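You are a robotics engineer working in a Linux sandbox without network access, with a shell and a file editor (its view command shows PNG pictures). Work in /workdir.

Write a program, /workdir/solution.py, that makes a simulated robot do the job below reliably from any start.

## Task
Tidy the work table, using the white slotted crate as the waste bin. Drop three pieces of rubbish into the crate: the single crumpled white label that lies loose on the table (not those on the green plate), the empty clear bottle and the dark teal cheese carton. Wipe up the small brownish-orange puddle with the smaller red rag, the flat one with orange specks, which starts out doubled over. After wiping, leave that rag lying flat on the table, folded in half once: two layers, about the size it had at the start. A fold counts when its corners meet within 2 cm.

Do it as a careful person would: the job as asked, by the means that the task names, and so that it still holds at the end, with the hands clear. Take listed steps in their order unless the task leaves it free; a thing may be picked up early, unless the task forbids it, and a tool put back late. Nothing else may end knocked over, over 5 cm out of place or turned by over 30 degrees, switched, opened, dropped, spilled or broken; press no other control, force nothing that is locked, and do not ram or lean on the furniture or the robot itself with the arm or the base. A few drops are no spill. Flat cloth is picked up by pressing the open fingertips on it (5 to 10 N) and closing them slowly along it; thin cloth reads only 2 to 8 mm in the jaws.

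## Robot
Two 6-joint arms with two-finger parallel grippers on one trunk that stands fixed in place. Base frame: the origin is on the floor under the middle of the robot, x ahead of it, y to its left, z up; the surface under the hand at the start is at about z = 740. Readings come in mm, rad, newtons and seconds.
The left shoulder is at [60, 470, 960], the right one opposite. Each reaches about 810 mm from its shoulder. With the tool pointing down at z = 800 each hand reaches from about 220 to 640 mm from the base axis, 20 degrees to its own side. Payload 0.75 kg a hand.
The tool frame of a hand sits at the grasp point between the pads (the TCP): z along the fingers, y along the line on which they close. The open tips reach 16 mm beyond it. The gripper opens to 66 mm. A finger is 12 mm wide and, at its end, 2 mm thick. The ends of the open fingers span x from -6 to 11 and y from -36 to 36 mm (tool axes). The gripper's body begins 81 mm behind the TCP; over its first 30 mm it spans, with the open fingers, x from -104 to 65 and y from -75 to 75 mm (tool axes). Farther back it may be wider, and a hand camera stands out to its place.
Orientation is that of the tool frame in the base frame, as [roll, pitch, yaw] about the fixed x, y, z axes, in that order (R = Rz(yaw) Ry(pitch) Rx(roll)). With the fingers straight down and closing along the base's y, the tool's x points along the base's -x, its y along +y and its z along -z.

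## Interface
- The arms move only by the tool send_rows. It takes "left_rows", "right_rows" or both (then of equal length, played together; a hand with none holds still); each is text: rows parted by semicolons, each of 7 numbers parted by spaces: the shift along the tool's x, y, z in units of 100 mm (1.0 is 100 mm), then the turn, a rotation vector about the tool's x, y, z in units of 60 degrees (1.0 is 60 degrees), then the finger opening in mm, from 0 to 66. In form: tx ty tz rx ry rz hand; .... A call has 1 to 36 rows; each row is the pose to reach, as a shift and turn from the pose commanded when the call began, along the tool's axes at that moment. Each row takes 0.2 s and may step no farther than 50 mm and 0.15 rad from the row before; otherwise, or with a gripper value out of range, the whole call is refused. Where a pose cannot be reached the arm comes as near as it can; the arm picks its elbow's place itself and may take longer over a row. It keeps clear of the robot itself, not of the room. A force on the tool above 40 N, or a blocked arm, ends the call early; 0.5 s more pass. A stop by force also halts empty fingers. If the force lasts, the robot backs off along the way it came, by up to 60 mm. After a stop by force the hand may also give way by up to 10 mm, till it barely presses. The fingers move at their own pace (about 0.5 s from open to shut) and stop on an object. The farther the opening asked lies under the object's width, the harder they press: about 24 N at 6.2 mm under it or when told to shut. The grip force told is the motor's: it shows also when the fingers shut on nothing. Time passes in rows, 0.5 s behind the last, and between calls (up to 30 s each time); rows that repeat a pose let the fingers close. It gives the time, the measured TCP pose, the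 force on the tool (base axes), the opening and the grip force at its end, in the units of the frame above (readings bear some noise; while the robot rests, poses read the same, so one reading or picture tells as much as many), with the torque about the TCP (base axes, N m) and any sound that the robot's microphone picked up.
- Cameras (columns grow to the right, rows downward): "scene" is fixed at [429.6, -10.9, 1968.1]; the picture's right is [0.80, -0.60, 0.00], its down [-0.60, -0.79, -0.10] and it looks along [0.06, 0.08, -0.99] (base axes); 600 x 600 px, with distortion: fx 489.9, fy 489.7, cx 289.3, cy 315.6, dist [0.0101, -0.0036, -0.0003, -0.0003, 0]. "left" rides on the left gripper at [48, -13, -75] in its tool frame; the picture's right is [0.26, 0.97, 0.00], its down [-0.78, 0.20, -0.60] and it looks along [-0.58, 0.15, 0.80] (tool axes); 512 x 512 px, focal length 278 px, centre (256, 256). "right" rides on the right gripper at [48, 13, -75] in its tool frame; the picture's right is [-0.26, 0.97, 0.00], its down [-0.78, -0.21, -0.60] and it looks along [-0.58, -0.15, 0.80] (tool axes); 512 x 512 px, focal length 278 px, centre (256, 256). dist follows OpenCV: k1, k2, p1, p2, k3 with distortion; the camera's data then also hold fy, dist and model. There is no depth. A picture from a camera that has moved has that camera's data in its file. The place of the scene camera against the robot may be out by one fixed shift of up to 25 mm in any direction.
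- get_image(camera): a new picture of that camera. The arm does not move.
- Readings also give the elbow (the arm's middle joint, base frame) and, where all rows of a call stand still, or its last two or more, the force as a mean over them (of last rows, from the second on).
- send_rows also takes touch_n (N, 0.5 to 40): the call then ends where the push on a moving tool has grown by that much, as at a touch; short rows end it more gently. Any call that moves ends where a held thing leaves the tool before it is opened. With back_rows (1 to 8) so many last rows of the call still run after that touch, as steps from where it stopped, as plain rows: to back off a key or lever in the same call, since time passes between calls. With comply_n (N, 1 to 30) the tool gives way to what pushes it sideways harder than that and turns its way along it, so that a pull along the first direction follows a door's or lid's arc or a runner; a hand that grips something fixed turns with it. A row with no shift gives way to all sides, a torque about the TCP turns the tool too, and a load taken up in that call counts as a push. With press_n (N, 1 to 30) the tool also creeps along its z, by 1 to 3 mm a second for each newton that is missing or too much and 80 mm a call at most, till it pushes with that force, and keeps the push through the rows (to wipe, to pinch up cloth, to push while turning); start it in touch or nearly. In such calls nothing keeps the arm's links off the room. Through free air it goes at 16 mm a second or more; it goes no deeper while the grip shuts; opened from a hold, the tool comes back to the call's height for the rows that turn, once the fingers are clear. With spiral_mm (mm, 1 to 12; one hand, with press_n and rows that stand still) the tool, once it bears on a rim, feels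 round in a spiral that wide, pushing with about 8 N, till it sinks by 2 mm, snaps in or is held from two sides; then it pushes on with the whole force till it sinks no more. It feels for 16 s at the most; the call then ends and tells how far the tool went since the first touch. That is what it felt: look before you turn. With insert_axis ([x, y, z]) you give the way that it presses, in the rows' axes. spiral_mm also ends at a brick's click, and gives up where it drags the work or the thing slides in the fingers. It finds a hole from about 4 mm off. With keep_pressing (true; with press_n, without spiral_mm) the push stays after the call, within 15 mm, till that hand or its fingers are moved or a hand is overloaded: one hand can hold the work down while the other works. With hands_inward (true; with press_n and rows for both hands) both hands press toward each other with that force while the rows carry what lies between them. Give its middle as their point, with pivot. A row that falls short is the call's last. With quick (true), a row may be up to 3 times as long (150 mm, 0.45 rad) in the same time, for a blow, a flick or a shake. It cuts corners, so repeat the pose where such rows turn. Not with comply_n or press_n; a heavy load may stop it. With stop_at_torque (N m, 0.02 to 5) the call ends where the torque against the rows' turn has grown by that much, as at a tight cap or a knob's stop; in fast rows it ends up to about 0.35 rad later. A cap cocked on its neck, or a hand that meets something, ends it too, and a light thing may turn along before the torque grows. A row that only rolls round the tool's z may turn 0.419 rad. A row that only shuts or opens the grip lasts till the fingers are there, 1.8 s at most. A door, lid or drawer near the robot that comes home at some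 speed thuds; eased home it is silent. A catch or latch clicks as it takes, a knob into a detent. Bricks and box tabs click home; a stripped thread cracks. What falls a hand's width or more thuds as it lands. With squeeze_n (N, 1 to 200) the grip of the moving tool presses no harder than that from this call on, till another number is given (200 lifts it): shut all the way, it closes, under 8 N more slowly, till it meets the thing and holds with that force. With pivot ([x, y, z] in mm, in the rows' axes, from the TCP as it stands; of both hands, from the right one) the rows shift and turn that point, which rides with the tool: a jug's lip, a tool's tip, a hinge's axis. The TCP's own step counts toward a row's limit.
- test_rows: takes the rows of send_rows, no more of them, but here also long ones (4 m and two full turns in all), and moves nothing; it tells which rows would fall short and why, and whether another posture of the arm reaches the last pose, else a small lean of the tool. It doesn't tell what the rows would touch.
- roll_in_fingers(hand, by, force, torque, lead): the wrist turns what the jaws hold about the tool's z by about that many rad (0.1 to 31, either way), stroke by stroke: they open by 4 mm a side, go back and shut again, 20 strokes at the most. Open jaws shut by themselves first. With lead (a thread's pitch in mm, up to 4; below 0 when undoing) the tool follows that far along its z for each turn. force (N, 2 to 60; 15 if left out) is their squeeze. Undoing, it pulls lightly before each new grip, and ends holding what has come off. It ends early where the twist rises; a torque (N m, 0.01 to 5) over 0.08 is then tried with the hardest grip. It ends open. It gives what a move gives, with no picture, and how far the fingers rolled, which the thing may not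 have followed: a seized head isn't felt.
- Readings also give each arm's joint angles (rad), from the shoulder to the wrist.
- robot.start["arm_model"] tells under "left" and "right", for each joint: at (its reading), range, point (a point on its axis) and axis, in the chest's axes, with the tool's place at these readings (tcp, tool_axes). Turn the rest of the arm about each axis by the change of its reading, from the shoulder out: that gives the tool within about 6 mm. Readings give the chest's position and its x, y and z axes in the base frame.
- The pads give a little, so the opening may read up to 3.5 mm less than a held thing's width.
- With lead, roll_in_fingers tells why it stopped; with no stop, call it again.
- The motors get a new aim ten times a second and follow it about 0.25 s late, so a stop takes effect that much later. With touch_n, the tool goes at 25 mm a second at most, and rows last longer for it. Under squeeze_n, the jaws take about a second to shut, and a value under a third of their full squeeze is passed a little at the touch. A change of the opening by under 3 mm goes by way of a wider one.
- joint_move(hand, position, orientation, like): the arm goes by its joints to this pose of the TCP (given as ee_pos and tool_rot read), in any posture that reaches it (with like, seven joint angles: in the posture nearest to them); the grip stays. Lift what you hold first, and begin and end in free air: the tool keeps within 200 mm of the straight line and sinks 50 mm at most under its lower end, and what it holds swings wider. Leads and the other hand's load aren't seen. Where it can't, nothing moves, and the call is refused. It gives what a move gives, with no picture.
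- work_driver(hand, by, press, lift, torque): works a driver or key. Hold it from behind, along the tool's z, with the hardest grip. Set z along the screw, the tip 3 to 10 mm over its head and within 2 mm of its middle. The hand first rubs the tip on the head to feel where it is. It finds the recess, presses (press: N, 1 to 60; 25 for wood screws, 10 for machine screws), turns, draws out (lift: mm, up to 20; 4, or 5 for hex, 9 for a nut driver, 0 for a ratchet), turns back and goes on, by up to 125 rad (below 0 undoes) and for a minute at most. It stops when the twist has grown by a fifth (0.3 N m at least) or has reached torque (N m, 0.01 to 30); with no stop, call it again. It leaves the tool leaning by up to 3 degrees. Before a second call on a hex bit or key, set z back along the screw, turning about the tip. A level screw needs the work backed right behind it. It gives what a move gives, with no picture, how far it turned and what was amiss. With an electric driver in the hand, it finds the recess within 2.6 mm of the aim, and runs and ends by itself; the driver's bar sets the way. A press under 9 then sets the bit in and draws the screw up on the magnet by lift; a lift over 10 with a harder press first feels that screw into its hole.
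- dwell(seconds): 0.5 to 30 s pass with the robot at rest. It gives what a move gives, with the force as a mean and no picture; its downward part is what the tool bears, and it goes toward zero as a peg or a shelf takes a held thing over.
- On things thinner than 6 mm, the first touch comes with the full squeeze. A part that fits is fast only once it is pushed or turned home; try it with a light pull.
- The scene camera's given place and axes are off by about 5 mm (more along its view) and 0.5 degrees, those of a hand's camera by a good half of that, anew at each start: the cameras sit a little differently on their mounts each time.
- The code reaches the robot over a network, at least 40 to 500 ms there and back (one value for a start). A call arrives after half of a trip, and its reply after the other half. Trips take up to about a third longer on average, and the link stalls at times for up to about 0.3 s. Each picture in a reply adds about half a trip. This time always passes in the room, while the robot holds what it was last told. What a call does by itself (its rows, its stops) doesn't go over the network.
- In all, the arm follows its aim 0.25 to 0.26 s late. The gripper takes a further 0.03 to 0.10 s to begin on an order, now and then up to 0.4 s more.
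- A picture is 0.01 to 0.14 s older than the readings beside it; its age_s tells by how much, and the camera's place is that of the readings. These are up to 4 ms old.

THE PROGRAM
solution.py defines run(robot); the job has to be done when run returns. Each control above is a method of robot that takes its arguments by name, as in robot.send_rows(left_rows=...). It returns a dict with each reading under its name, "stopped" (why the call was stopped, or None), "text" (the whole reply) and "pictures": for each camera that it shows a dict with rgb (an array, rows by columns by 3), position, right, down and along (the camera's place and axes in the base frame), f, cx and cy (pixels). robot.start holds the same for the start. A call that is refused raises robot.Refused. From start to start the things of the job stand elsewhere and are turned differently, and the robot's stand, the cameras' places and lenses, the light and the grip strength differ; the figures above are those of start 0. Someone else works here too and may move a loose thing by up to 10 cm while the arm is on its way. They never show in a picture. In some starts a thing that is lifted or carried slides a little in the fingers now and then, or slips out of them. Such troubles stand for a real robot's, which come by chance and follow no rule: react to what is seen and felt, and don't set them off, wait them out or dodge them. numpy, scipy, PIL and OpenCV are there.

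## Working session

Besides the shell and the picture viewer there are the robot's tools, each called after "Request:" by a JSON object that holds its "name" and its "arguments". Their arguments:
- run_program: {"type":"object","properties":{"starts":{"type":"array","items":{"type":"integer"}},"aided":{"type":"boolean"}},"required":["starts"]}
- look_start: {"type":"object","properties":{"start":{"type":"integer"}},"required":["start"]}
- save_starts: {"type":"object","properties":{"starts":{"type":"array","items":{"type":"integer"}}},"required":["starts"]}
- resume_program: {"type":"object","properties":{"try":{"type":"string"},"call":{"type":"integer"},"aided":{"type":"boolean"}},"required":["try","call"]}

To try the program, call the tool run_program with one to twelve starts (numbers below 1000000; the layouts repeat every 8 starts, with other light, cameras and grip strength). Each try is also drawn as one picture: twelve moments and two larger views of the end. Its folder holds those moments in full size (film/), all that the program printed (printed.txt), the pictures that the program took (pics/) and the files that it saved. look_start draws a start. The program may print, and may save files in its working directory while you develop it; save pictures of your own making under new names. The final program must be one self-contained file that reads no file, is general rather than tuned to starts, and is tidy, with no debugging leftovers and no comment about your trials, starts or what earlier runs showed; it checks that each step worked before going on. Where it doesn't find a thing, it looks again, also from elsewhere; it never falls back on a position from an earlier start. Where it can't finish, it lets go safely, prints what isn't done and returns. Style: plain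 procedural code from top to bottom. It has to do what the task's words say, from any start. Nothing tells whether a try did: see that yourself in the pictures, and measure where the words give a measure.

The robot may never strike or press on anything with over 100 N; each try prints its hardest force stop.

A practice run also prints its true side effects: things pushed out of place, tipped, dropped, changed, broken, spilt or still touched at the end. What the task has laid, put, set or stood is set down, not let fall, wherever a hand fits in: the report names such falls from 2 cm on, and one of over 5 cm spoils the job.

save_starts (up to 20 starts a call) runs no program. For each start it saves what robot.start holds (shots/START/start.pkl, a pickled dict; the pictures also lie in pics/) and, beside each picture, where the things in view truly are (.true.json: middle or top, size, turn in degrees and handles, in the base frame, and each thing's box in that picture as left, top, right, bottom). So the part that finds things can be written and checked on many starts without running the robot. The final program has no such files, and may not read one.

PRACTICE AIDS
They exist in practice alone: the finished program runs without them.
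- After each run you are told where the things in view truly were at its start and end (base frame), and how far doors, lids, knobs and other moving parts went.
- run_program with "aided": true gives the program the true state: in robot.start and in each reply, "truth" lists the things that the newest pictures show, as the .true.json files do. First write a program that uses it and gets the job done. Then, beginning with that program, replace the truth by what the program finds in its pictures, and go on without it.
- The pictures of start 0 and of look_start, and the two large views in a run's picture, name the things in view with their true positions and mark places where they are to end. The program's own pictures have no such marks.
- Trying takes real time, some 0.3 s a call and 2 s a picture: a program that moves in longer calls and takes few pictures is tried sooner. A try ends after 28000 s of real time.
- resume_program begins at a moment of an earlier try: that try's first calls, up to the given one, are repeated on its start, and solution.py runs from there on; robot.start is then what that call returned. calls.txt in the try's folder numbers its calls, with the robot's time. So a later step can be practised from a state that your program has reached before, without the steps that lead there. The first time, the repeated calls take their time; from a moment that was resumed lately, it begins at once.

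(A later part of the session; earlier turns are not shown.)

```bash
cd /workdir && cat p_things.py; cat dbg.py; cat x_rag.py; cat t16.py; cat sm.sh; ls runs | tail -20
```

```text
# ---------------------------------------------------------------- crate and rubbish

def beyond(points, middle, angle, sides):
    """How far the points lie outside a rectangle; negative inside."""
    offset = np.asarray(points)[..., :2] - middle
    return np.maximum(abs(offset @ heading(angle)) - sides[0] / 2, abs(offset @ heading(angle + 90)) - sides[1] / 2)


def find_crate(view, middle, half):
    """The crate, by its rim: a thin rectangle that is a little bluer than all round it."""
    grid = plot(middle, np.add(half, 280), 3.0)
    colours = blur(from_above(view, grid, CRATE_TOP), 1)
    blue = (colours[..., 2] - colours[..., :2].mean(axis=-1)) / (colours.mean(axis=-1) + 0.1)
    blue = np.where(colours.min(axis=-1) > 0.3, blue, -0.05).clip(-0.05, 0.1)
    ridge = cv2.morphologyEx(np.float32(blue), cv2.MORPH_TOPHAT, disc(5)).clip(0, 0.025) / 0.025
    best = {'score': 0}
    for angle in np.arange(0, 180, 1.5):
        outside = beyond(plot(np.zeros(2), 300, 3.0), 0, angle, CRATE)
        rim, border = (outside > -14) & (outside < 0), (outside > 2) & (outside < 16)
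        score = cv2.filter2D(ridge, -1, np.float32(rim / rim.sum() - border / border.sum()),
                             borderType=cv2.BORDER_CONSTANT)
        if score.max() > best['score']:
            best = {'score': score.max(), 'middle': grid.reshape(-1, 2)[score.argmax()], 'angle': angle}
    return best if best['score'] > 0.16 else None


def find_hub(view, middle):
    """The yellowish boss in the middle of the crate's floor."""
    grid = plot(middle, 90, 1.0)
    colours = blur(from_above(view, grid, CRATE_FLOOR), 1.5)
    if not np.isfinite(colours).any():
        return None
    for patch in patches(tan(colours) > np.nanmedian(tan(colours)) + 0.06, grid):
        if 13 < patch['short'] and patch['long'] < 32 and bare(colours)[surround(patch, 1.0, 6, 20)].mean() > 0.6:
            return patch['middle']
    return None


def print_shade(colours):
    return tan(colours).clip(-0.2, 0.6)


def find_carton(view, middle, half):
    """Teal and orange boxes of the carton's size, on whichever face they lie; the best fit first."""
    step, grid = search_grid(middle, half)
    found = []
    for long, short, height in CARTON_FACES:
        colours = from_above(view, grid, TABLE + height)
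        red, green, blue = np.moveaxis(colours, -1, 0)
        teal = (np.minimum(green, blue) - red > 0.1 * green + 0.015) & (abs(blue - green) < 0.3 * green) & (green < 0.6)
        orange = (tan(colours) > 0.35) & (green > 0.42 * red) & (red > green) & (red > 0.45)
        table, flat = bare(colours), height < 40
        boxes = patches(grown(grown(binary_fill_holes(grown(teal | orange, 4 / step)), -9 / step), 5 / step), grid)
        if flat and view['camera'] == 'scene':      # from afar the glossy teal turns grey, but the stripe shows
            boxes += patches(grown(grown(orange, -2), 2), grid)
        for patch in (patch for patch in boxes if 0.55 < patch['long'] / long < 1.25 and patch['short'] < 85):
            misfit = abs(patch['long'] / long - 1) + abs(patch['short'] / short - 1)
            alone = table[surround(patch, step, 8, 40)].mean()
            if (flat and (misfit < 0.75 and teal[patch['mask']].mean() > 0.15 or view['camera'] == 'scene' and alone > 0.3)
                    or misfit < 0.25 and alone > 0.55):
                found.append(dict(patch, z=TABLE + height, sides=(long, short), misfit=misfit + 0.1 * (not flat)))
    return sorted(found, key=lambda patch: patch['misfit'])


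def black_patches(view, middle, half, z, radius):
    """Black things at height z that stand alone and are wider than twice the radius, in any light."""
    step, grid = search_grid(middle, half)
    colours = from_above(view, grid, z)
    for limit in (0.3, 0.42, 0.52):
        black = (colours.max(axis=-1) < limit) & (np.ptp(colours, axis=-1) < 0.09)
        for patch in patches(grown(grown(black, -radius / step), radius / step), grid):
            if patch['long'] < 75 and np.isfinite(colours[surround(patch, step, 0, 2)]).all():
                if black[surround(patch, step, 8, 30)].mean() < 0.1:
                    yield patch


def upright_caps(view, middle, half):
    """The caps of standing bottles. A slanting view adds a cap's side, on the near side of its top."""
    for patch in black_patches(view, middle, half, BOTTLE_TOP, 7):
        sight = np.r_[patch['middle'], BOTTLE_TOP] - stance(view)[0]
        away, beside = heading(bearing(sight)), heading(bearing(sight) + 90)
        along, across = patch['outline'] @ away, patch['outline'] @ beside
        size = np.ptp(across)
        if 26 < size < 42 and -7 < np.ptp(along) - size < 7 + 22 * length(sight[:2]) / abs(sight[2]):
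            top = (along.max() - size / 2) * away + (across.min() + size / 2) * beside
            yield dict(patch, middle=top, z=BOTTLE_TOP, lying=False)


def lying_caps(view, middle, half):
    """The caps of bottles that lie on the table, with the heading from the cap to the body."""
    for patch in black_patches(view, middle, half, BOTTLE_AXIS, 5):
        if 26 < patch['long'] < 42 and 13 < patch['short'] < 32:
            grid = plot(patch['middle'], 160, 1.5)
            shade = from_above(view, grid, BOTTLE_AXIS).mean(axis=-1)
            detail = np.nan_to_num(abs(blur(shade, 0.7) - blur(shade, 3))).clip(0, 0.03)
            angles = patch['angle'] + np.r_[60:121:3, 240:301:3]
            body = [detail[beyond(grid, patch['middle'] + 80 * heading(angle), angle, (120, 50)) < 0].mean()
                    for angle in angles]
            if max(body) > 0.008:
                yield dict(patch, angle=angles[np.argmax(body)], z=BOTTLE_AXIS, lying=True)


def find_bottle(view, middle, half):
    """Bottles that have no coloured drink in them, by their black caps."""
    found = []
    for cap in (*upright_caps(view, middle, half), *lying_caps(view, middle, half)):
        if cap['lying']:
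            body = from_above(view, plot(cap['middle'] + 80 * heading(cap['angle']), (60, 20), 4, cap['angle']), cap['z'])
        else:
            body = np.concatenate([from_above(view, plot(cap['middle'], 20, 3), TABLE + z) for z in (15, 50, 85, 110)])
        body = body[(body.max(axis=-1) > 0.45) | (np.ptp(body, axis=-1) > 0.12)]
        if len(body) > 30 and np.mean(np.ptp(body, axis=-1) > 0.17) < 0.3:
            found.append(cap)
    return found


def find_label(view, middle, half):
    """Scraps of printed paper that lie alone on the smooth table, whose white is a little pinker."""
    grid = plot(middle, half, 1.0)
    colours = blur(from_above(view, grid, TABLE + 3), 0.6)
    bright = colours.mean(axis=-1) + 0.05
    pale = grown((np.ptp(colours, axis=-1) < 0.13) & (blur(bright, 1) > 0.33), -3)
    if view['camera'] == 'scene' or not pale.any():
        return []
    shade = np.where(pale, np.log(bright), np.nan)
    detail = blur(abs(blur(shade, 0.7) - blur(shade, 2.5)), 2)
    green = (colours[..., 1] - (colours[..., 0] + colours[..., 2]) / 2) / bright
    plate = grid[grown(green > 0.25, -3) & (colours[..., 1] > 0.35)]
    green = np.where(pale, blur(green, 1.5), np.median(green[pale]))
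    green -= cv2.medianBlur(np.uint8(np.clip(128 + 2000 * green, 0, 255)), 91) / 2000 - 0.064
    found = []
    masks = pale & (green > 0.008) | (detail > 0.022), pale & (detail > 0.02)       # shadows are greenish too
    for patch in (patch for mask in masks for patch in patches(grown(grown(grown(mask, 2), -5), 3), grid)):
        inside = patch['mask']
        if not (150 < patch['area'] < 2400 and patch['long'] < 60 and patch['short'] > 14 and pale[inside].mean() > 0.9):
            continue
        ring = detail[surround(patch, 1.0, 7, 22) & np.isfinite(bright)]
        busy, quiet = np.nanmean(detail[inside]), np.sum(ring < 0.009) / (len(ring) + 400)
        alone = quiet > 0.45 and np.isfinite(bright[surround(patch, 1.0, 0, 4)]).all()
        on_plate = np.sum(np.linalg.norm(plate - patch['middle'], axis=1) < 125) > 100
        by_bottle = KNOWN.get('bottle') and length(patch['middle'] - KNOWN['bottle']['middle']) < 50
        if busy > 0.008 and green[inside].mean() > 0.004 and alone and not (on_plate or by_bottle):
            found.append(dict(patch, z=TABLE + 3, score=min(busy, 0.02) * quiet * np.sqrt(patch['area'])))
    return sorted(found, key=lambda patch: -patch['score'])


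def label_shift(label, view):
    """How far the label's print is in a closer view from where it was seen; None if the place is bare."""
    old, new = (np.log(from_above(source, plot(label['middle'], 56, 0.5), label['z']).mean(axis=-1) + 0.05)
                for source in (label['view'], view))
    old, new = (np.nan_to_num(blur(shade, 2.5) - blur(shade, 7)).clip(-0.06, 0.06) for shade in (old, new))
    _, score, _, where = cv2.minMaxLoc(cv2.matchTemplate(new, old[64:-64, 64:-64], cv2.TM_CCOEFF_NORMED))
    if score > 0.6:
        return 0.5 * np.array(where) - 32
    return np.zeros(2) if new[90:-90, 90:-90].std() > 0.5 * old[90:-90, 90:-90].std() else None


import pickle, time as _t
np.set_printoptions(suppress=True,precision=1,linewidth=200)
LOG=[]; TR={}; NOTE=[]
class Spy:
    def __init__(s,r): s.r=r; s.start=r.start; s.Refused=r.Refused; s.note(r.start,'start',{})
    def note(s,r,n,k):
        TR.update({t['name']:t for t in r.get('truth',[])})
        LOG.append(dict(r,call=n,args=k,arms={h:{q:np.copy(STATE[h][q]) for q in('aim','twist','mount','lag')} for h in('left','right') if h in STATE and 'aim' in STATE[h]}))
        if r.get('stopped') or 'out of reach' in r.get('text',''): NOTE.append('  ! %d %s'%(len(LOG)-1,str(r.get('stopped') or 'out of reach')[:90]))
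    def __getattr__(s,n):
        def f(**k):
            r=getattr(s.r,n)(**k); s.note(r,n,k); return r
        return f
def _brief(x):
    if isinstance(x,dict) and 'over' in x: return 'seen %s'%np.linalg.norm(x['over']-x['under'],axis=1).round()
    if isinstance(x,dict): return '{%s}'%' '.join('%s=%s'%(k,np.round(x[k],1)) for k in('middle','long','short','angle','z') if k in x)
    if isinstance(x,np.ndarray): return ('P%s z%s'%(x[:3,3].round(),(x[:3,2]*100).round()) if x.shape==(4,4) else str(x.round(1)) if x.size<5 else 'arr')
    if isinstance(x,tuple): return ' '.join(map(_brief,x))
    return getattr(x,'__name__',str(x))[:20]
def _true(n):
    t=TR.get(n); return '' if t is None else str(np.array(t['centre']).astype(int))
def _gaps():
    t=TR.get('small rag')
    if not t: return ''
    C=np.array(t['own_corners']); u=heading(bearing(C[3]-C[0])+11); F=np.array([u,[u[1],-u[0]]]).T
    return 'TRUE %s = %s top %d open %s'%(((C[[1,2]]-C[[0,3]])[:,:2]@F).ravel().round(),np.linalg.norm(C[[1,2]]-C[[0,3]],axis=1).round(),t['top_z'],t['lies_open'])
def _trace(name,extra=lambda a:''):
    f=globals()[name]
    def g(*a,**k):
        r=f(*a,**k); NOTE.append('%d t%.0f %s(%s) -> %s %s'%(len(LOG)-1,STATE['reply']['t'],name,' '.join(_brief(x) for x in a[:2] if not isinstance(x,(dict,np.ndarray))),_brief(r),extra(a))); return r
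    g.__name__=name; globals()[name]=g
_N={'find_label':'crumpled label','find_bottle':'empty bottle','find_carton':'cheese carton','find_rag':'small rag','label':'crumpled label','bottle':'empty bottle','carton':'cheese carton'}
_trace('seek',lambda a:_true(_N.get(a[1].__name__)))
_trace('calibrate',lambda a:'%s %s'%(Rotation.from_matrix(STATE[a[0]]['twist']).as_rotvec(degrees=True),STATE[a[0]]['mount']))
_trace('locate_crate',lambda a:_brief(KNOWN['crate'])+_true('slotted crate'))
for _n in('best_grip','label_shift','drift','pose_in_crate','crate_has_moved','crate_has_gained','level','land','still_wet'): _trace(_n)
for _n in('take_label','take_bottle','take_carton','lower','shut'): _trace(_n,lambda a:'at %s w %s g %s'%(place(a[0]),width(a[0]),STATE['reply'][a[0]+'_grip_force']))
_trace('put_in_crate',lambda a:_true(_N[a[1]]))
for _n in('fold_marks','marks_now','pull_upper_layer'): _trace(_n,lambda a:_gaps())
_run=run
def run(robot):
    try: _run(Spy(robot))
    finally:
        pickle.dump(LOG,open('log.pkl','wb')); open('note.txt','w').write('\n'.join(NOTE)+'\n'); print(_gaps(),'calls',len(LOG),'cpu',int(_t.process_time()))


def _run(robot):
    begin(robot); park('left')
    try:
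        wipe_puddle(); fold_rag()
    except Trouble as t: print('TROUBLE',t)
    print([n.split('->')[1].split('TRUE')[0].strip()[-12:] for n in NOTE if 'pull_upper' in n or 'shut(' in n])
# table of first rag pinches: calibration, roll, inset, width, and what moved
from off import *
import re
rows=[]
for run in sys.argv[2:]:
    try: L=pickle.load(open(run+'/log.pkl','rb'))
    except Exception: continue
    S=[]; C=None
    for r in L:
        for t in r.get('truth',[]):
            if t['name']=='small rag': C=(np.array(t['own_corners']),t['top_z'])
        S.append(C)
    Is=[i for i,r in enumerate(L) if 'press_n' in r['args'] and 'right_rows' in r['args'] and float(r['args']['right_rows'].split()[-1])==0 and float(r['args']['right_rows'].split(';')[0].split()[-1])>12]
    for k,i in enumerate(Is[:int(sys.argv[1])]):
        j=i
        while j+1<len(L) and float(L[j+1]['args'].get('right_rows','1').split()[-1])==0: j+=1
        p=next(L[q] for q in range(i-1,0,-1) if 'right_ee_pos' in L[q] and L[q]['call']!='get_image'); tw=L[i]['arms']['right']['twist']
        Ar=Rotation.from_euler('xyz',p['right_tool_rot']).as_matrix(); A=tw@Ar
        C0=S[i-1][0]; u=heading(bearing(C0[3]-C0[0])+11); F=np.array([u,[u[1],-u[0]]]).T
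        sg=np.sign(A[:2,1]@F[:,1]); ro=lambda A:np.degrees(np.arcsin(sg*A[2,1]))
        mv=lambda q:((S[q][0]-C0)[:,:2]@F)
        e=S[min(j+4,len(L)-1)][0]; g=np.linalg.norm(e[[1,2]]-e[[0,3]],axis=1)
        rows.append((int(run.split('start')[1])%8,'%s#%d tw %4.1f %4.1f roll %.1f raw %4.1f lean %2.0f z%.1f U%3d w%.1f g%2d shut N%s z%2d top%2d -> %s'%(run[5:].replace('_start',':').ljust(7),k,*Rotation.from_matrix(tw).as_rotvec(degrees=True)[:2],ro(A),ro(Ar),np.degrees(np.arcsin(A[2,0])),p['right_ee_pos'][2],(p['right_ee_pos'][:2]-C0[0,:2])@u+10,L[i]['right_grip_width'],L[i]['right_grip_force'],' '.join('%3d'%x for x in mv(i)[:,1]),S[i][0][0,2]-740,S[i][1]-740,np.int32(g))))
for l,r in sorted(rows): print(l,r)
# ./sm.sh 033 -> summary of label pinches, stops and rag pinches
for r in runs/$1*; do echo "== $r  stops $(grep -c '!' $r/note.txt) takes $(grep -c 'take_' $r/note.txt) lands-failed $(grep -c 'pull_upper_layer(right) -> None' $r/note.txt)"; grep -h "shut(left\|gained\|shut(right\|pull_upper\|marks_now" $r/note.txt | sed 's/shut([a-z]*) -> None at .*\] w/w/; s/pull_upper_layer(right) ->/L/; s/TRUE \[[^]]*\] =//; s/open.*//; s/marks_now() ->//; s/crate_has_gained() ->//; s/^[0-9]* t[0-9]*//' | awk '/seen/{sub(/\] .*/,"]"); print; next}{printf "%s|",$0}'; done | cut -c1-170
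035_start80
035_start83
036_start62
036_start63
036_start65
036_start66
036_start76
036_start77
036_start88
036_start91
036_start96
036_start99
037_start104
037_start105
037_start106
037_start107
037_start108
037_start109
037_start110
037_start111
```

```bash
cd /workdir && python3 t16.py 3 runs/021* runs/022* runs/023* runs/024* runs/026* runs/030* runs/033* runs/037* 2>&1 | cut -c1-130
```

```text
0 021:0  #0 tw -0.7 -0.5 roll 1.3 raw  0.5 lean -0 z758.8 U 73 w1.5 g24 shut N 13   9   0   0 z 1 top13 -> [14  4]
0 023:24 #0 tw -1.1 -0.8 roll 0.4 raw -0.8 lean -0 z758.4 U 90 w1.8 g32 shut N  7  -1   2   1 z19 top25 -> [21 36]
0 023:24 #1 tw -1.1 -0.8 roll 2.7 raw  1.4 lean -0 z758.9 U 86 w1.8 g31 shut N 12   6  -1   0 z15 top26 -> [21 38]
0 023:24 #2 tw -1.1 -0.8 roll 5.3 raw  4.0 lean -0 z759.2 U 85 w1.8 g31 shut N 13   9   0   0 z 8 top17 -> [20 38]
0 024:24 #0 tw -1.1 -0.8 roll 4.9 raw  3.8 lean -0 z759.0 U 91 w1.1 g28 shut N 11   8   0   0 z 8 top16 -> [14  5]
0 030:40 #0 tw -0.5 -1.0 roll 4.8 raw  4.4 lean  0 z759.3 U 92 w0.6 g20 shut N 13   6   0   0 z 6 top18 -> [12 14]
0 033:48 #0 tw -1.2 -1.0 roll 3.3 raw  2.0 lean -0 z759.0 U 93 w1.4 g25 shut N  1   8   0   0 z 0 top19 -> [12  5]
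0 037:104#0 tw -0.9 -0.7 roll 3.2 raw  2.3 lean -0 z759.1 U 91 w1.4 g24 shut N 11  11  -1   0 z11 top17 -> [11  8]
1 021:1  #0 tw -0.1  2.0 roll 1.1 raw -0.5 lean -0 z758.2 U 18 w1.6 g 1 shut N  5  -2  -2  -2 z 0 top11 -> [21 18]
1 021:1  #1 tw -0.1  2.0 roll 1.1 raw  0.5 lean -0 z758.1 U182 w1.6 g33 shut N -3  -1  -5   1 z 0 top13 -> [22 11]
1 026:33 #0 tw  0.7  1.8 roll 4.8 raw  5.4 lean  0 z759.0 U 91 w1.4 g 0 shut N  2   6   0   0 z 0 top12 -> [21 37]
1 026:33 #1 tw  0.7  1.8 roll 2.9 raw  3.6 lean  0 z758.7 U 93 w0.0 g14 shut N  0   4   0   0 z 0 top18 -> [21 34]
1 026:33 #2 tw  0.7  1.8 roll 0.8 raw  1.6 lean -0 z758.4 U 91 w1.7 g33 shut N 13   9   0   0 z 9 top16 -> [18 37]
1 030:33 #0 tw  0.0  2.6 roll 5.1 raw  5.3 lean -0 z759.4 U 92 w0.0 g22 shut N 11   8   0   1 z 7 top12 -> [21 35]
1 030:33 #1 tw  0.0  2.6 roll 3.8 raw  4.3 lean -0 z759.1 U 92 w0.0 g24 shut N 10   9  -1   0 z 9 top16 -> [20 39]
1 030:33 #2 tw  0.0  2.6 roll 2.8 raw  2.3 lean -0 z758.8 U114 w0.0 g25 shut N -4   0   8   6 z 5 top17 -> [20 32]
1 033:33 #0 tw  0.5  2.1 roll 3.4 raw  3.9 lean  0 z758.8 U 91 w1.9 g 0 shut N  3   7   0   0 z 0 top16 -> [30 28]
1 033:33 #1 tw  0.5  2.1 roll 2.2 raw  3.0 lean  0 z758.8 U 97 w0.5 g28 shut N  3   6  -1   0 z 0 top16 -> [14  4]
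1 037:105#0 tw -0.7  2.2 roll 3.4 raw  2.7 lean -0 z758.7 U 92 w1.1 g28 shut N  3   6   0   0 z 2 top16 -> [12  7]
2 023:18 #0 tw -0.2 -3.3 roll 0.2 raw  0.0 lean -0 z759.3 U 83 w2.2 g23 shut N  9   8   4   2 z11 top16 -> [21 33]
2 023:18 #1 tw -0.2 -3.3 roll 2.8 raw  1.6 lean -1 z759.3 U 79 w2.2 g24 shut N 11  10   2   2 z12 top18 -> [21 37]
2 023:18 #2 tw -0.2 -3.3 roll 5.4 raw  3.6 lean -1 z759.6 U 80 w2.2 g24 shut N 12  11   1   0 z15 top18 -> [20 37]
2 024:18 #0 tw -0.3 -3.5 roll 5.1 raw  4.9 lean -0 z760.0 U 88 w1.4 g23 shut N  9   5   0   0 z 8 top16 -> [15 16]
2 026:34 #0 tw -1.3 -2.3 roll 4.6 raw  3.5 lean -0 z759.8 U 91 w0.0 g26 shut N  3   7   0   0 z 3 top16 -> [19 34]
2 026:34 #1 tw -1.3 -2.3 roll 2.7 raw  1.5 lean -0 z759.5 U 91 w1.8 g30 shut N  6   6   0   0 z 9 top17 -> [20 33]
2 026:34 #2 tw -1.3 -2.3 roll 4.7 raw  4.5 lean  0 z760.0 U120 w1.3 g25 shut N -2   1   9   6 z 2 top15 -> [11 14]
2 030:34 #0 tw -1.2 -3.0 roll 5.1 raw  4.4 lean  0 z760.0 U 94 w1.8 g 0 shut N  4   6   0   0 z 0 top12 -> [20 29]
2 030:34 #1 tw -1.2 -3.0 roll 3.9 raw  3.0 lean  0 z759.8 U 91 w1.3 g 0 shut N  6   8  -1  -1 z 0 top15 -> [18 26]
2 030:34 #2 tw -1.2 -3.0 roll 3.1 raw  3.3 lean  0 z760.0 U119 w0.0 g25 shut N -1   0   8   3 z 0 top14 -> [17 16]
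2 033:34 #0 tw  0.4 -2.6 roll 3.3 raw  3.6 lean -0 z759.9 U 89 w1.8 g 0 shut N  9   8   0   0 z 6 top14 -> [20 32]
2 033:34 #1 tw  0.4 -2.6 roll 2.4 raw  3.6 lean  0 z759.6 U117 w1.3 g24 shut N -1   8   5   0 z 2 top18 -> [10 13]
2 033:34 #2 tw  0.4 -2.6 roll 2.0 raw  3.2 lean  1 z759.5 U176 w1.3 g33 shut N -3  -3  -2   4 z 0 top29 -> [11  6]
2 037:106#0 tw  0.2 -3.4 roll 3.1 raw  3.8 lean -0 z759.8 U 89 w0.8 g33 shut N  7   7  -1   0 z 5 top19 -> [12 10]
3 021:3  #0 tw -1.7 -2.3 roll 1.2 raw -0.6 lean -0 z759.5 U 94 w1.4 g21 shut N  2   6   0   0 z 1 top18 -> [11  5]
3 026:35 #0 tw -1.7 -2.6 roll 4.7 raw  2.8 lean -0 z759.9 U 91 w1.2 g31 shut N  6  10   0   0 z 7 top17 -> [12 10]
3 030:43 #0 tw -1.8 -2.6 roll 4.8 raw  3.1 lean -0 z759.7 U 95 w0.0 g20 shut N  1   6   0   1 z 0 top12 -> [23 37]
3 030:43 #1 tw -1.8 -2.6 roll 3.8 raw  2.0 lean -0 z759.5 U 95 w1.6 g 0 shut N  0   4   0   0 z 0 top19 -> [21 39]
3 030:43 #2 tw -1.8 -2.6 roll 2.5 raw  1.7 lean  0 z759.7 U123 w0.0 g21 shut N -2  -1  12   8 z 0 top14 -> [23 33]
3 033:43 #0 tw -1.8 -2.7 roll 3.3 raw  1.3 lean -0 z759.9 U 91 w1.4 g 0 shut N -1   1   1   0 z 0 top16 -> [20 34]
3 033:43 #1 tw -1.8 -2.7 roll 2.2 raw  0.1 lean -0 z759.5 U 93 w1.3 g26 shut N  5   8   1   0 z 7 top17 -> [8 8]
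3 037:107#0 tw -1.6 -2.0 roll 3.1 raw  1.3 lean -0 z759.7 U 92 w0.9 g33 shut N  3   5   0   0 z 4 top19 -> [14  9]
4 021:4  #0 tw -1.0 -0.1 roll 2.4 raw  1.5 lean -0 z759.8 U116 w1.5 g 0 shut N -2   0   3   1 z 0 top10 -> [19 24]
4 021:4  #1 tw -1.0 -0.1 roll 2.3 raw  1.4 lean -1 z759.4 U184 w1.5 g 0 shut N -2  -1   7   6 z 0 top12 -> [19 23]
4 022:4  #0 tw -0.9  0.0 roll 1.4 raw  0.5 lean -1 z760.0 U 73 w1.5 g32 shut N 13  11   0   0 z 2 top11 -> [19  5]
4 022:4  #1 tw -0.9  0.0 roll 3.8 raw  2.9 lean -1 z760.1 U 63 w1.9 g33 shut N  6   8   2   2 z 9 top18 -> [19  7]
4 023:20 #0 tw  0.3 -0.1 roll 1.3 raw  1.6 lean -0 z759.8 U 90 w1.2 g33 shut N  9  10   1   0 z 7 top14 -> [16  8]
4 023:20 #1 tw  0.3 -0.1 roll 3.8 raw  4.1 lean -0 z760.4 U 79 w1.6 g33 shut N  6  10   0   0 z14 top17 -> [13  9]
4 023:20 #2 tw  0.3 -0.1 roll 6.4 raw  6.6 lean -0 z760.7 U 81 w1.8 g33 shut N 13  14   1   1 z 9 top18 -> [16  7]
4 024:20 #0 tw  0.7  0.1 roll 6.2 raw  6.9 lean -0 z760.6 U 92 w1.2 g33 shut N 10   8  -1   0 z16 top21 -> [13 14]
4 030:36 #0 tw  0.3  0.2 roll 6.3 raw  6.6 lean -0 z760.6 U 93 w0.0 g25 shut N  8  10  -1   0 z 7 top13 -> [22 38]
4 030:36 #1 tw  0.3  0.2 roll 5.3 raw  5.6 lean -0 z760.5 U 88 w1.2 g32 shut N  8   5   0   0 z13 top17 -> [11 10]
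4 030:36 #2 tw  0.3  0.2 roll 4.9 raw  5.1 lean -1 z760.1 U106 w1.1 g 0 shut N  0   2   6   2 z 0 top16 -> [12 11]
4 033:36 #0 tw  0.7  0.5 roll 4.6 raw  5.3 lean -0 z760.5 U 90 w1.2 g32 shut N 11  10   0   0 z 8 top15 -> [13 13]
4 037:108#0 tw  0.7  1.2 roll 4.8 raw  5.8 lean -0 z760.7 U 90 w1.3 g23 shut N 12  11   0   1 z 9 top16 -> [21 36]
4 037:108#1 tw  0.7  1.2 roll 4.6 raw  5.4 lean -0 z760.3 U120 w1.3 g 0 shut N -2   0  -4  -3 z19 top21 -> [20 38]
4 037:108#2 tw  0.7  1.2 roll 3.6 raw  4.3 lean -0 z760.2 U120 w1.7 g23 shut N 16  11   0   0 z 1 top22 -> [19 38]
5 022:5  #0 tw -0.6 -0.9 roll -0.0 raw -0.7 lean -0 z758.2 U 78 w1.3 g33 shut N 10  10   0   0 z 6 top13 -> [15  6]
5 023:21 #0 tw -0.4 -0.8 roll -0.0 raw -0.5 lean  0 z757.9 U 88 w1.5 g22 shut N 11  13   0   0 z10 top16 -> [13  4]
5 024:21 #0 tw -0.6 -0.6 roll 4.8 raw  4.3 lean -0 z758.9 U 87 w1.4 g 0 shut N 11  10   0   0 z 9 top14 -> [20 34]
5 024:21 #1 tw -0.6 -0.6 roll 2.9 raw  2.3 lean -0 z758.5 U 93 w1.4 g20 shut N  9   9  -1   0 z15 top20 -> [11  6]
5 030:37 #0 tw -0.4 -0.8 roll 5.0 raw  4.6 lean  0 z758.9 U 94 w0.0 g25 shut N  9  11  -1   0 z 6 top12 -> [21 35]
5 030:37 #1 tw -0.4 -0.8 roll 4.0 raw  3.6 lean  0 z758.9 U 96 w0.0 g26 shut N 10  10   0   0 z 8 top14 -> [19 34]
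5 030:37 #2 tw -0.4 -0.8 roll 2.9 raw  2.8 lean  0 z758.5 U120 w0.0 g26 shut N -3   0  10   8 z 3 top15 -> [20 26]
5 033:37 #0 tw -0.6 -0.9 roll 3.4 raw  2.8 lean  0 z758.7 U 93 w1.1 g33 shut N  0   6   0   0 z 0 top19 -> [13  9]
5 037:109#0 tw -0.3 -0.8 roll 3.3 raw  3.0 lean -0 z758.7 U 90 w1.4 g 0 shut N 13  11  -1   0 z 7 top14 -> [20 34]
5 037:109#1 tw -0.3 -0.8 roll 2.0 raw  1.6 lean -0 z758.6 U 92 w1.1 g33 shut N  8   9  -1   0 z 9 top16 -> [13  8]
6 022:6  #0 tw -0.5  0.4 roll 0.2 raw -0.2 lean -1 z759.1 U 72 w1.3 g27 shut N 15  13  -1   0 z 9 top12 -> [13  4]
6 030:38 #0 tw  0.8 -0.7 roll 4.8 raw  5.5 lean -0 z759.8 U 91 w1.5 g 0 shut N 11  10  -1   0 z 6 top12 -> [22 35]
6 030:38 #1 tw  0.8 -0.7 roll 3.7 raw  4.3 lean -0 z759.6 U 92 w0.0 g23 shut N  9   8  -2   0 z 9 top15 -> [22 40]
6 030:38 #2 tw  0.8 -0.7 roll 2.6 raw  3.6 lean  0 z759.3 U119 w1.4 g 0 shut N -6  -3  11   6 z 2 top13 -> [22 36]
6 033:46 #0 tw  1.1 -0.6 roll 3.2 raw  4.2 lean -0 z759.4 U 89 w0.0 g11 shut N  2   7   0   0 z 0 top19 -> [21 36]
6 033:46 #1 tw  1.1 -0.6 roll 2.0 raw  3.0 lean -0 z759.2 U 91 w1.4 g 0 shut N  3   5  -1   0 z 0 top19 -> [21 35]
6 033:46 #2 tw  1.1 -0.6 roll 0.9 raw  2.1 lean  0 z759.1 U120 w1.2 g 0 shut N  0  -1   8   6 z 0 top14 -> [20 25]
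6 037:110#0 tw -0.4 -0.2 roll 3.1 raw  2.7 lean -0 z759.3 U 90 w1.6 g 0 shut N  6   7   0   0 z 0 top11 -> [19 35]
6 037:110#1 tw -0.4 -0.2 roll 1.9 raw  1.5 lean -0 z759.4 U 91 w0.0 g25 shut N  5   8   0   0 z 0 top13 -> [18 35]
6 037:110#2 tw -0.4 -0.2 roll 0.9 raw  0.5 lean -0 z759.0 U118 w0.2 g33 shut N -1   9  16   3 z 0 top19 -> [27 19]
7 022:7  #0 tw  1.4  1.4 roll 0.2 raw  1.8 lean -1 z757.5 U 78 w1.3 g25 shut N 14  11   0   0 z 9 top13 -> [12  4]
7 026:31 #0 tw  1.8  1.4 roll 5.0 raw  6.9 lean -0 z758.9 U 98 w1.1 g32 shut N  2   7   0   0 z 1 top17 -> [12  9]
7 030:39 #0 tw  2.2  1.5 roll 4.9 raw  7.4 lean -0 z758.9 U 97 w0.0 g26 shut N 13  13  -1   0 z 6 top11 -> [21 35]
7 030:39 #1 tw  2.2  1.5 roll 4.1 raw  6.6 lean -0 z758.6 U 95 w0.0 g26 shut N 12   9  -1   0 z10 top15 -> [20 39]
7 030:39 #2 tw  2.2  1.5 roll 2.9 raw  5.1 lean  0 z758.2 U119 w0.0 g25 shut N -5   0   9   6 z 5 top18 -> [20 26]
7 033:47 #0 tw  1.4  1.5 roll 3.5 raw  4.9 lean -0 z758.4 U 94 w1.2 g33 shut N  0   7   0   1 z 0 top17 -> [15 11]
7 037:111#0 tw  1.6  1.5 roll 3.2 raw  5.0 lean -0 z758.3 U 95 w1.4 g23 shut N  1   7   0   0 z 0 top14 -> [15 11]
7 037:111#1 tw  1.6  1.5 roll 3.1 raw  4.0 lean  0 z758.2 U177 w1.6 g 0 shut N -4  -3   8   8 z 0 top16 -> [15 12]
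```

```bash
cd /workdir && ./sm.sh 037; cat pv2.py; cat off.py
```

```text
== runs/037_start104  stops 0 takes 3 lands-failed 0
 shut(left 5) -> None at [360.3 190.4 757.2] w 4.4 g 2.4| crate_has_gained(label) -> True | crate_has_gained(bottle) -> True | crate_has_gained(carton) -> True | shut(rig
== runs/037_start105  stops 0 takes 3 lands-failed 0
 shut(left 5) -> None at [366.  251.5 757.2] w 1.5 g 29.3| crate_has_gained(label) -> True | crate_has_gained(bottle) -> True | crate_has_gained(carton) -> True | shut(ri
== runs/037_start106  stops 0 takes 3 lands-failed 0
 shut(left 5) -> None at [351.3 239.8 755.9] w 1.3 g 32.7| crate_has_gained(label) -> True | crate_has_gained(bottle) -> True | crate_has_gained(carton) -> True | shut(ri
== runs/037_start107  stops 0 takes 3 lands-failed 0
 shut(left 5) -> None at [353.1 187.9 755.5] w 1.5 g 14.8| crate_has_gained(label) -> True | crate_has_gained(bottle) -> True | crate_has_gained(carton) -> True | shut(ri
== runs/037_start108  stops 1 takes 3 lands-failed 0
 shut(left 5) -> None at [361.9 352.4 758.3] w 0.7 g 22.8| crate_has_gained(label) -> True | crate_has_gained(bottle) -> True | crate_has_gained(carton) -> True | shut(ri
 shut(right 3) -> None at [322.9 -80.5 759.5] w 1.3 g 0.1| L 0  [20. 38.] top 758 |  seen [19. 24.]
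 shut(right 3) -> None at [323.7 -86.7 759.4] w 1.7 g 23.3| L 2  [20. 38.] top 756 |  seen [19. 27.]
 shut(right 3) -> None at [ 275.  -119.5  759.5] w 1.7 g 19.5| L 2  [20. 39.] top 754 |  seen [19. 25.]
 shut(right 3) -> None at [353.  -85.7 759.3] w 2.0 g 23.0| L 2  [20. 39.] top 754 |  seen [20. 20.]
 shut(right 3) -> None at [387.1 -93.5 759. ] w 1.3 g 22.6| L 1  [21. 39.] top 754 |  seen [20. 14.]
== runs/037_start109  stops 0 takes 3 lands-failed 0
 shut(left 5) -> None at [368.2 192.6 757.1] w 1.3 g 33.3| crate_has_gained(label) -> True | crate_has_gained(bottle) -> True | crate_has_gained(carton) -> True | shut(ri
 shut(right 3) -> None at [ 316.9 -226.3  758. ] w 1.1 g 33.4| L 1  [13.  8.] top 756 |  seen [14.  7.]
== runs/037_start110  stops 0 takes 3 lands-failed 0
 shut(left 5) -> None at [364.4 248.4 759.9] w 1.8 g 17.0| crate_has_gained(label) -> True | crate_has_gained(bottle) -> True | crate_has_gained(carton) -> True | shut(ri
 shut(right 3) -> None at [ 316.8 -178.1  758.6] w 0.0 g 25.7| L 0  [18. 36.] top 753 |  seen [21. 36.]
 shut(right 3) -> None at [ 345.4 -187.4  758.7] w 0.2 g 33.3| L 1  [27. 20.] top 754 |  seen [23. 21.]
 shut(right 3) -> None at [ 292.3 -199.9  758.8] w 0.0 g 25.7| L 0  [26. 21.] top 755 |  seen [24. 21.]
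 shut(right 3) -> None at [ 286.  -205.8  758.7] w 1.2 g 29.5| L 1  [21. 25.] top 755 |  seen [17. 25.]
 shut(right 3) -> None at [ 400.9 -218.4  758.5] w 1.2 g 33.0| L 1  [20. 10.] top 753 |  seen [17.  3.]
== runs/037_start111  stops 2 takes 7 lands-failed 0
 shut(left 5) -> None at [368.7 197.  759.5] w 0.0 g 26.2| crate_has_gained(label) -> False | crate_has_gained(label) -> False | shut(left 5) -> None at [359.3 193.6 759.
 shut(right 3) -> None at [ 398.4 -274.9  757.6] w 1.6 g 0.0| L 0  [15. 12.] top 755 |  seen [14. 14.]
# usage: pv2.py run... -> picture before every pinch, fingertips marked, edge traced
from off import *
ims=[]
for run in sys.argv[1:]:
    L=pickle.load(open(run+'/log.pkl','rb'))
    Is=[i for i,r in enumerate(L) if 'press_n' in r['args'] and 'right_rows' in r['args'] and float(r['args']['right_rows'].split()[-1])==0 and float(r['args']['right_rows'].split(';')[0].split()[-1])>12][:4]
    M=None
    for i,v,T in replay(run,'right'):
        if M is None and STATE['right']['mount'].any(): find_fingertips(v); M=STATE['right']['mount'].copy()
        if i+1 not in Is: continue
        STATE['right']['mount']=M; I=i+1; w=width('right')
        A=STATE['right']['twist']@v['tool']; tips=v['tcp']+TIP*A[:,2]; d=A[:,1]*(1 if A[1,1]<0 else -1); o=d[:2]/length(d[:2])
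        W=dict(v,colours=v['whole'].copy()); hide_fingers(W,w)
        g=plot(tips[:2],(38,26),.3,bearing(d)+90); C=from_above(dict(v,colours=v['whole']),g,743); R=C[...,0]; med=np.nanmedian(R[redness(C)>.4]); im=img(np.dstack([(R/med-.35)/1.1]*3),255); im[~(redness(C)>.25)]=(120,60,0)
        for s in(-1,1): cv2.polylines(im,[cell(g,[tips[:2]+s*w/2*d[:2]+a*A[:2,0] for a in(-6,6)])],False,(0,255,0))




        ims.append(tag(im,'%s w%.1f g%d'%(run[5:].replace('_start',':'),L[I]['right_grip_width'],L[I]['right_grip_force'])))
sheet(ims,5)
# offline harness: exec the program parts, replay logged pictures
import pickle,glob,sys,json,numpy as np,cv2
src=''.join(open(f).read() for f in ['p_motion.py','p_vision.py']+[f for f in ['p_things.py','p_job.py','p_rag.py'] if glob.glob(f)])
exec(src)
np.set_printoptions(suppress=True,precision=1,linewidth=200)
class Fake:
    def __init__(s,start): s.start=start; s.now=start
    def get_image(s,camera): return s.now
def views(run,cam=None):
    "yield (index, view, truth) of a logged run; the reading is the last before the picture"
    L=pickle.load(open(run+'/log.pkl','rb')); f=Fake(L[0]); begin(f); T={}
    for i,r in enumerate(L):
        T.update({t['name']:t for t in r.get('truth',[])})
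        if 'left_ee_pos' in r: STATE['reply']=r
        for c in r.get('pictures',{}):
            if cam in (None,c): f.now=r; yield i,look(c),dict(T)
def shot(s):
    d=pickle.load(open(f'shots/{s}/start.pkl','rb')); begin(Fake(d))
    T={t['name']:t for c in ('scene','left','right') for t in json.load(open(f'shots/{s}/pics/000_{c}.true.json'))['things']}
    return {c:look(c) for c in ('scene','left','right')},T
def img(c,g=215): 
    c=np.nan_to_num(c); c=np.dstack([c]*3) if c.ndim==2 else c
    return np.ascontiguousarray(np.clip(c*g,0,255).astype(np.uint8)[...,::-1])
def sheet(ims,cols,f='v/a.png',scale=1):
    h=max(i.shape[0] for i in ims); w=max(i.shape[1] for i in ims)
    ims=[cv2.copyMakeBorder(i,0,h-i.shape[0]+2,0,w-i.shape[1]+2,0) for i in ims]
    while len(ims)%cols: ims.append(np.zeros_like(ims[0]))
    o=np.vstack([np.hstack(ims[i:i+cols]) for i in range(0,len(ims),cols)])
    cv2.imwrite(f,cv2.resize(o,None,fx=scale,fy=scale,interpolation=cv2.INTER_AREA) if scale!=1 else o)
def tag(im,t): cv2.putText(im,str(t),(3,14),0,.5,(0,0,0),3); cv2.putText(im,str(t),(3,14),0,.5,(0,255,255),1); return im
def cell(grid,p): 
    a=np.array([grid[0,1]-grid[0,0],grid[1,0]-grid[0,0]]).T
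    return (np.linalg.solve(a,(np.asarray(p,float).reshape(-1,2)-grid[0,0]).T).T).round().astype(np.int32)
def replay(run,cam=None):
    "like views, with the calibration that the program had at the time"
    L=pickle.load(open(run+'/log.pkl','rb')); f=Fake(L[0]); begin(f); T={}
    for i,r in enumerate(L):
        T.update({t['name']:t for t in r.get('truth',[])})
        if 'left_ee_pos' in r: STATE['reply']=r
        for h,a in r.get('arms',{}).items(): STATE[h].update({k:np.copy(x) for k,x in a.items()})
        if i:
            for c in r.get('pictures',{}):
                f.now=r; v=look(c); v['whole']=np.float32(r['pictures'][c]['rgb'])/STATE['white'][c]
                if cam in (None,c): yield i,v,dict(T)
def cached():
    shot(0)
    for tg,v,T,arm in pickle.load(open('cache.pkl','rb')):
        if arm: STATE[v['camera']].update(arm)
        yield tg,dict(v,colours=np.float32(v['colours'])),T
```

```bash
cd /workdir && cat fp.py; python3 fp.py runs/037_start108 runs/037_start104 runs/037_start106 2>&1 | head -50; cat rv.py; grep -n "right\|marks" runs/037_start108/note.txt | cut -c1-170 | head -24
```

```text
# usage: fp.py run... -> per pinch: where it was (rag frame), hand motion, and the motion of the 4 corners
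import pickle,sys,numpy as np
np.set_printoptions(suppress=True,precision=0,linewidth=200)
for run in sys.argv[1:]:
    L=pickle.load(open(run+'/log.pkl','rb')); C=None; S=[]
    for i,r in enumerate(L):
        for t in r.get('truth',[]):
            if t['name']=='small rag': C=np.array(t['own_corners']); top=t['top_z']
        S.append((C,top if C is not None else 0))
    for i,r in enumerate(L):
        a=r['args']
        if 'press_n' in a and 'right_rows' in a and float(a['right_rows'].split()[-1])==0 and float(a['right_rows'].split(';')[0].split()[-1])>5:
            j=i
            while j+1<len(L) and float(L[j+1]['args'].get('right_rows','1').split()[-1])==0: j+=1
            C0=S[i-1][0]; d=(C0[3]-C0[0])[:2]; an=np.arctan2(d[1],d[0])+np.radians(11); u=np.array([np.cos(an),np.sin(an)]); F=np.array([u,[u[1],-u[0]]]).T
            P=lambda k:np.array(L[k]['right_ee_pos'])
            print(run[5:],i,'at',(P(i)-C0[0])[:2]@F+[10,55],'w',r['right_grip_width'],'path',' '.join('%d,%d,%d'%(*((P(k)-P(i))[:2]@F).round(),round((P(k)-P(i))[2])) for k in range(i+2,j+1)))
            for k,n in ((i,'shut'),(j,'pull'),(min(j+4,len(L)-1),'free')): print('    ',n,((S[k][0]-C0)[:,:2]@F).ravel(),'z',S[k][0][:,2]-740,'top',S[k][1])
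037_start108 155 at [92. 32.] w 1.3 path -2,6,4 -5,10,9 -8,13,8 -8,14,6 -10,15,6
     shut [ 8. 13.  7. 12.  0.  1. -1.  1.] z [9. 5. 5. 0.] top 756.0
     pull [  7.  44.   1.  37.  -5. -11.  -4.  -7.] z [3. 4. 8. 0.] top 757.0
     free [  4.  44.  -2.  38.  -5. -13.  -1.  -9.] z [2. 2. 8. 0.] top 752.0
037_start108 182 at [122.  31.] w 1.3 path -5,6,5
     shut [ 3. -2.  0. -1. -1. -4. -4. -3.] z [19. 14. 19. 15.] top 761.0
     pull [ -2.   0.  -3.   1.  -4.  -0. -11.  -2.] z [ 5.  4. 21. 19.] top 761.0
     free [-2.  0. -3.  1. -2.  4. -9.  1.] z [ 4.  3. 17. 15.] top 758.0
037_start108 200 at [122.  35.] w 1.7 path -5,6,4
     shut [10. 16.  6. 11.  0.  0.  3. -0.] z [ 1. 14. 17. 11.] top 762.0
     pull [ 3. 18.  0. 15. -3.  1.  1.  2.] z [ 0.  9. 18. 16.] top 764.0
     free [ 2. 17. -1. 14. -1.  3.  4.  4.] z [ 0.  7. 13.  9.] top 756.0
037_start108 219 at [64. 41.] w 1.7 path -3,7,7
     shut [11.  2.  6. 10.  2. -2.  3. -2.] z [22.  8. 10.  0.] top 762.0
     pull [ 1.  8. -1. 12.  2. -5.  3. -3.] z [21. 10. 10.  0.] top 761.0
     free [-0. 15. -0. 13.  1. -4.  3. -3.] z [ 3.  3. 10.  0.] top 754.0
037_start108 241 at [151.  38.] w 2.0 path -6,5,2
     shut [  0.  -1.   0.   0.  -3.   2. -10.   0.] z [ 2.  3. 19.  5.] top 759.0
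     pull [ -2.  -3.  -3.  -1.  -9.   9. -17.   5.] z [ 2.  3. 20.  4.] top 764.0
     free [-2. -3. -2. -3. -5. 11. -9.  7.] z [ 2.  3. 13.  0.] top 754.0
037_start108 259 at [180.  49.] w 1.3 path -6,6,2 -5,10,6 -6,14,7
     shut [ -0.  -8.   1.  -5.  -3.   8. -13. -11.] z [2. 3. 6. 5.] top 755.0
     pull [ -1. -16.   2. -12. -10.  21. -17.   5.] z [2. 3. 6. 9.] top 758.0
     free [ -1. -16.   2. -12.  -4.  19. -14.  10.] z [2. 3. 7. 6.] top 754.0
037_start104 149 at [92. 41.] w 1.4 path -2,3,11 -5,8,11 -9,13,8 -9,14,7
     shut [ 7. 12.  6. 11.  1. -1.  0.  0.] z [11.  9.  5.  0.] top 757.0
     pull [ 4. 14. -7. 16. -7. 25.  0.  0.] z [2. 9. 4. 0.] top 762.0
     free [ 4. 12. -7. 14. -7. 26.  0.  0.] z [3. 3. 4. 0.] top 757.0
037_start106 156 at [91. 38.] w 0.8 path -3,3,9 -6,7,10 -8,11,8 -10,13,7
     shut [ 4.  7.  9.  7.  3. -2.  0.  0.] z [ 5. 19.  5.  0.] top 759.0
     pull [ 2.  7. -4.  8. -6. 23.  0.  0.] z [ 2. 19.  4.  0.] top 761.0
     free [ 2.  7. -7. 10. -7. 23.  0.  0.] z [1. 2. 4. 0.] top 757.0
# usage: rv.py run... -> overhead ortho views of the rag with true corners
from off import *
ims=[]; n=int(sys.argv[1])
for run in sys.argv[2:]:
    W=[(i,v,T,dict(STATE['right'])) for i,v,T in replay(run,'right') if v['tcp'][2]>900 and 'small rag' in T]
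    c0=np.array(W[0][2]['small rag']['centre']); W=[w for w in W if length(np.array(w[2]['small rag']['centre'])-c0)>100 and length(w[1]['tcp'][:2]-w[2]['small rag']['centre'][:2])<60] or W
    K=[]; 
    for w in W:
        c=np.array(w[2]['small rag']['own_corners'])
        if K and abs(c-K[-1][0]).max()<2.5: K[-1]=(c,w)
        else: K.append((c,w))
    c=K[0][0]; a=bearing(c[3]-c[0])+11; m=c[:,:2].mean(0)-12*heading(a-90)
    for c,(i,v,T,arm) in K[1:][:n]:
        STATE['right']=arm; g=plot(m,[128,66],.6,a); C=from_above(v,g,743); R=np.nan_to_num(C[...,0]); med=np.median(R[redness(C)>.5]); im=img(np.dstack([(R/med-.45)/.85]*3),255); im[~(redness(C)>.3)]=(120,60,0)
        for k,p in enumerate(cell(g,c[:,:2])): cv2.circle(im,tuple(p),2,(0,0,255),-1); cv2.putText(im,str(k),tuple(p+4),0,.4,(0,255,255))
        ims.append(tag(im,'%s:%d gaps %s top %d'%(run[5:],i,np.linalg.norm(c[[1,2]]-c[[0,3]],axis=1).round(),T['small rag']['top_z'])))
sheet(ims,3)
34:114 t184 seek(right find_rag) -> {middle=[377.7 128.2] long=219.6 short=104.4 angle=347.6 z=743.0} [380 130 742]
35:118 t186 level(right [{'camera': 'right',) -> True 
36:118 t186 calibrate(right) -> None [ 0.7  1.2 -0. ] [-5.   0.2  4. ]
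37:124 t198 seek(right find_puddle) -> {middle=[339.1  -6.2] long=51.0 short=45.0 angle=90.0 z=740.0} 
38:126 t200 seek(right find_rag) -> {middle=[371.8 136.3] long=216.6 short=103.3 angle=346.7 z=743.0} [380 130 742]
39:126 t200 best_grip(right rag) -> P[371. 100. 755.] z[  9.  40. -91.] 24 
42:135 t212 land(right) -> True 
43:141 t223 still_wet(right) -> None 
44:143 t225 seek(right find_rag) -> {middle=[311.  -68.3] long=211.8 short=97.3 angle=357.0 z=743.0} [318 -70 742]
45:143 t225 fold_marks() -> seen [23. 36.] TRUE [ 22.  -8.  13. -31.] = [23. 34.] top 751 open 0.68
48:154 t240 land(right) -> True 
49:155 t244 shut(right 3) -> None at [300.6 -69.3 759.6] w 1.3 g 23.2
50:165 t256 pull_upper_layer(right) -> 1 TRUE [ 20.  -8.  18. -30.] = [21. 36.] top 752 open 0.62
51:169 t260 seek(right find_rag) -> {middle=[302.6 -79.1] long=213.2 short=92.9 angle=13.4 z=743.0} [308 -83 743]
52:169 t260 marks_now() -> seen [20. 36.] TRUE [ 20.  -8.  18. -30.] = [21. 36.] top 752 open 0.62
55:181 t281 land(right) -> True 
56:182 t289 shut(right 3) -> None at [322.9 -80.5 759.5] w 1.3 g 0.1
57:188 t298 pull_upper_layer(right) -> 0 TRUE [ 18.  -8.  25. -29.] = [20. 38.] top 758 open 0.58
58:190 t301 seek(right find_rag) -> {middle=[301.8 -82.4] long=212.9 short=86.3 angle=10.7 z=743.0} [308 -87 744]
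59:190 t301 marks_now() -> seen [19. 24.] TRUE [ 18.  -8.  25. -29.] = [20. 38.] top 758 open 0.58
62:199 t317 land(right) -> True 
63:200 t320 shut(right 3) -> None at [323.7 -86.7 759.4] w 1.7 g 23.3
64:206 t328 pull_upper_layer(right) -> 2 TRUE [ 16. -10.  24. -30.] = [20. 38.] top 756 open 0.58
65:208 t332 seek(right find_rag) -> {middle=[301.4 -89.7] long=213.9 short=89.2 angle=16.7 z=743.0} [307 -94 744]
```

```bash
cd /workdir && python3 rv.py 3 runs/037_start108 runs/037_start110 runs/033_start36 runs/033_start46 && cp v/a.png v/b.png && python3 pv2.py runs/037_start108 runs/037_start110 runs/033_start46 runs/037_start104 runs/037_start105 runs/037_start106 runs/037_start107 runs/037_start109 runs/037_start111 2>/dev/null; python3 -c "
import cv2;print(cv2.imread('v/a.png').shape,cv2.imread('v/b.png').shape)"
```

```text
(704, 1280, 3) (888, 1287, 3)
```

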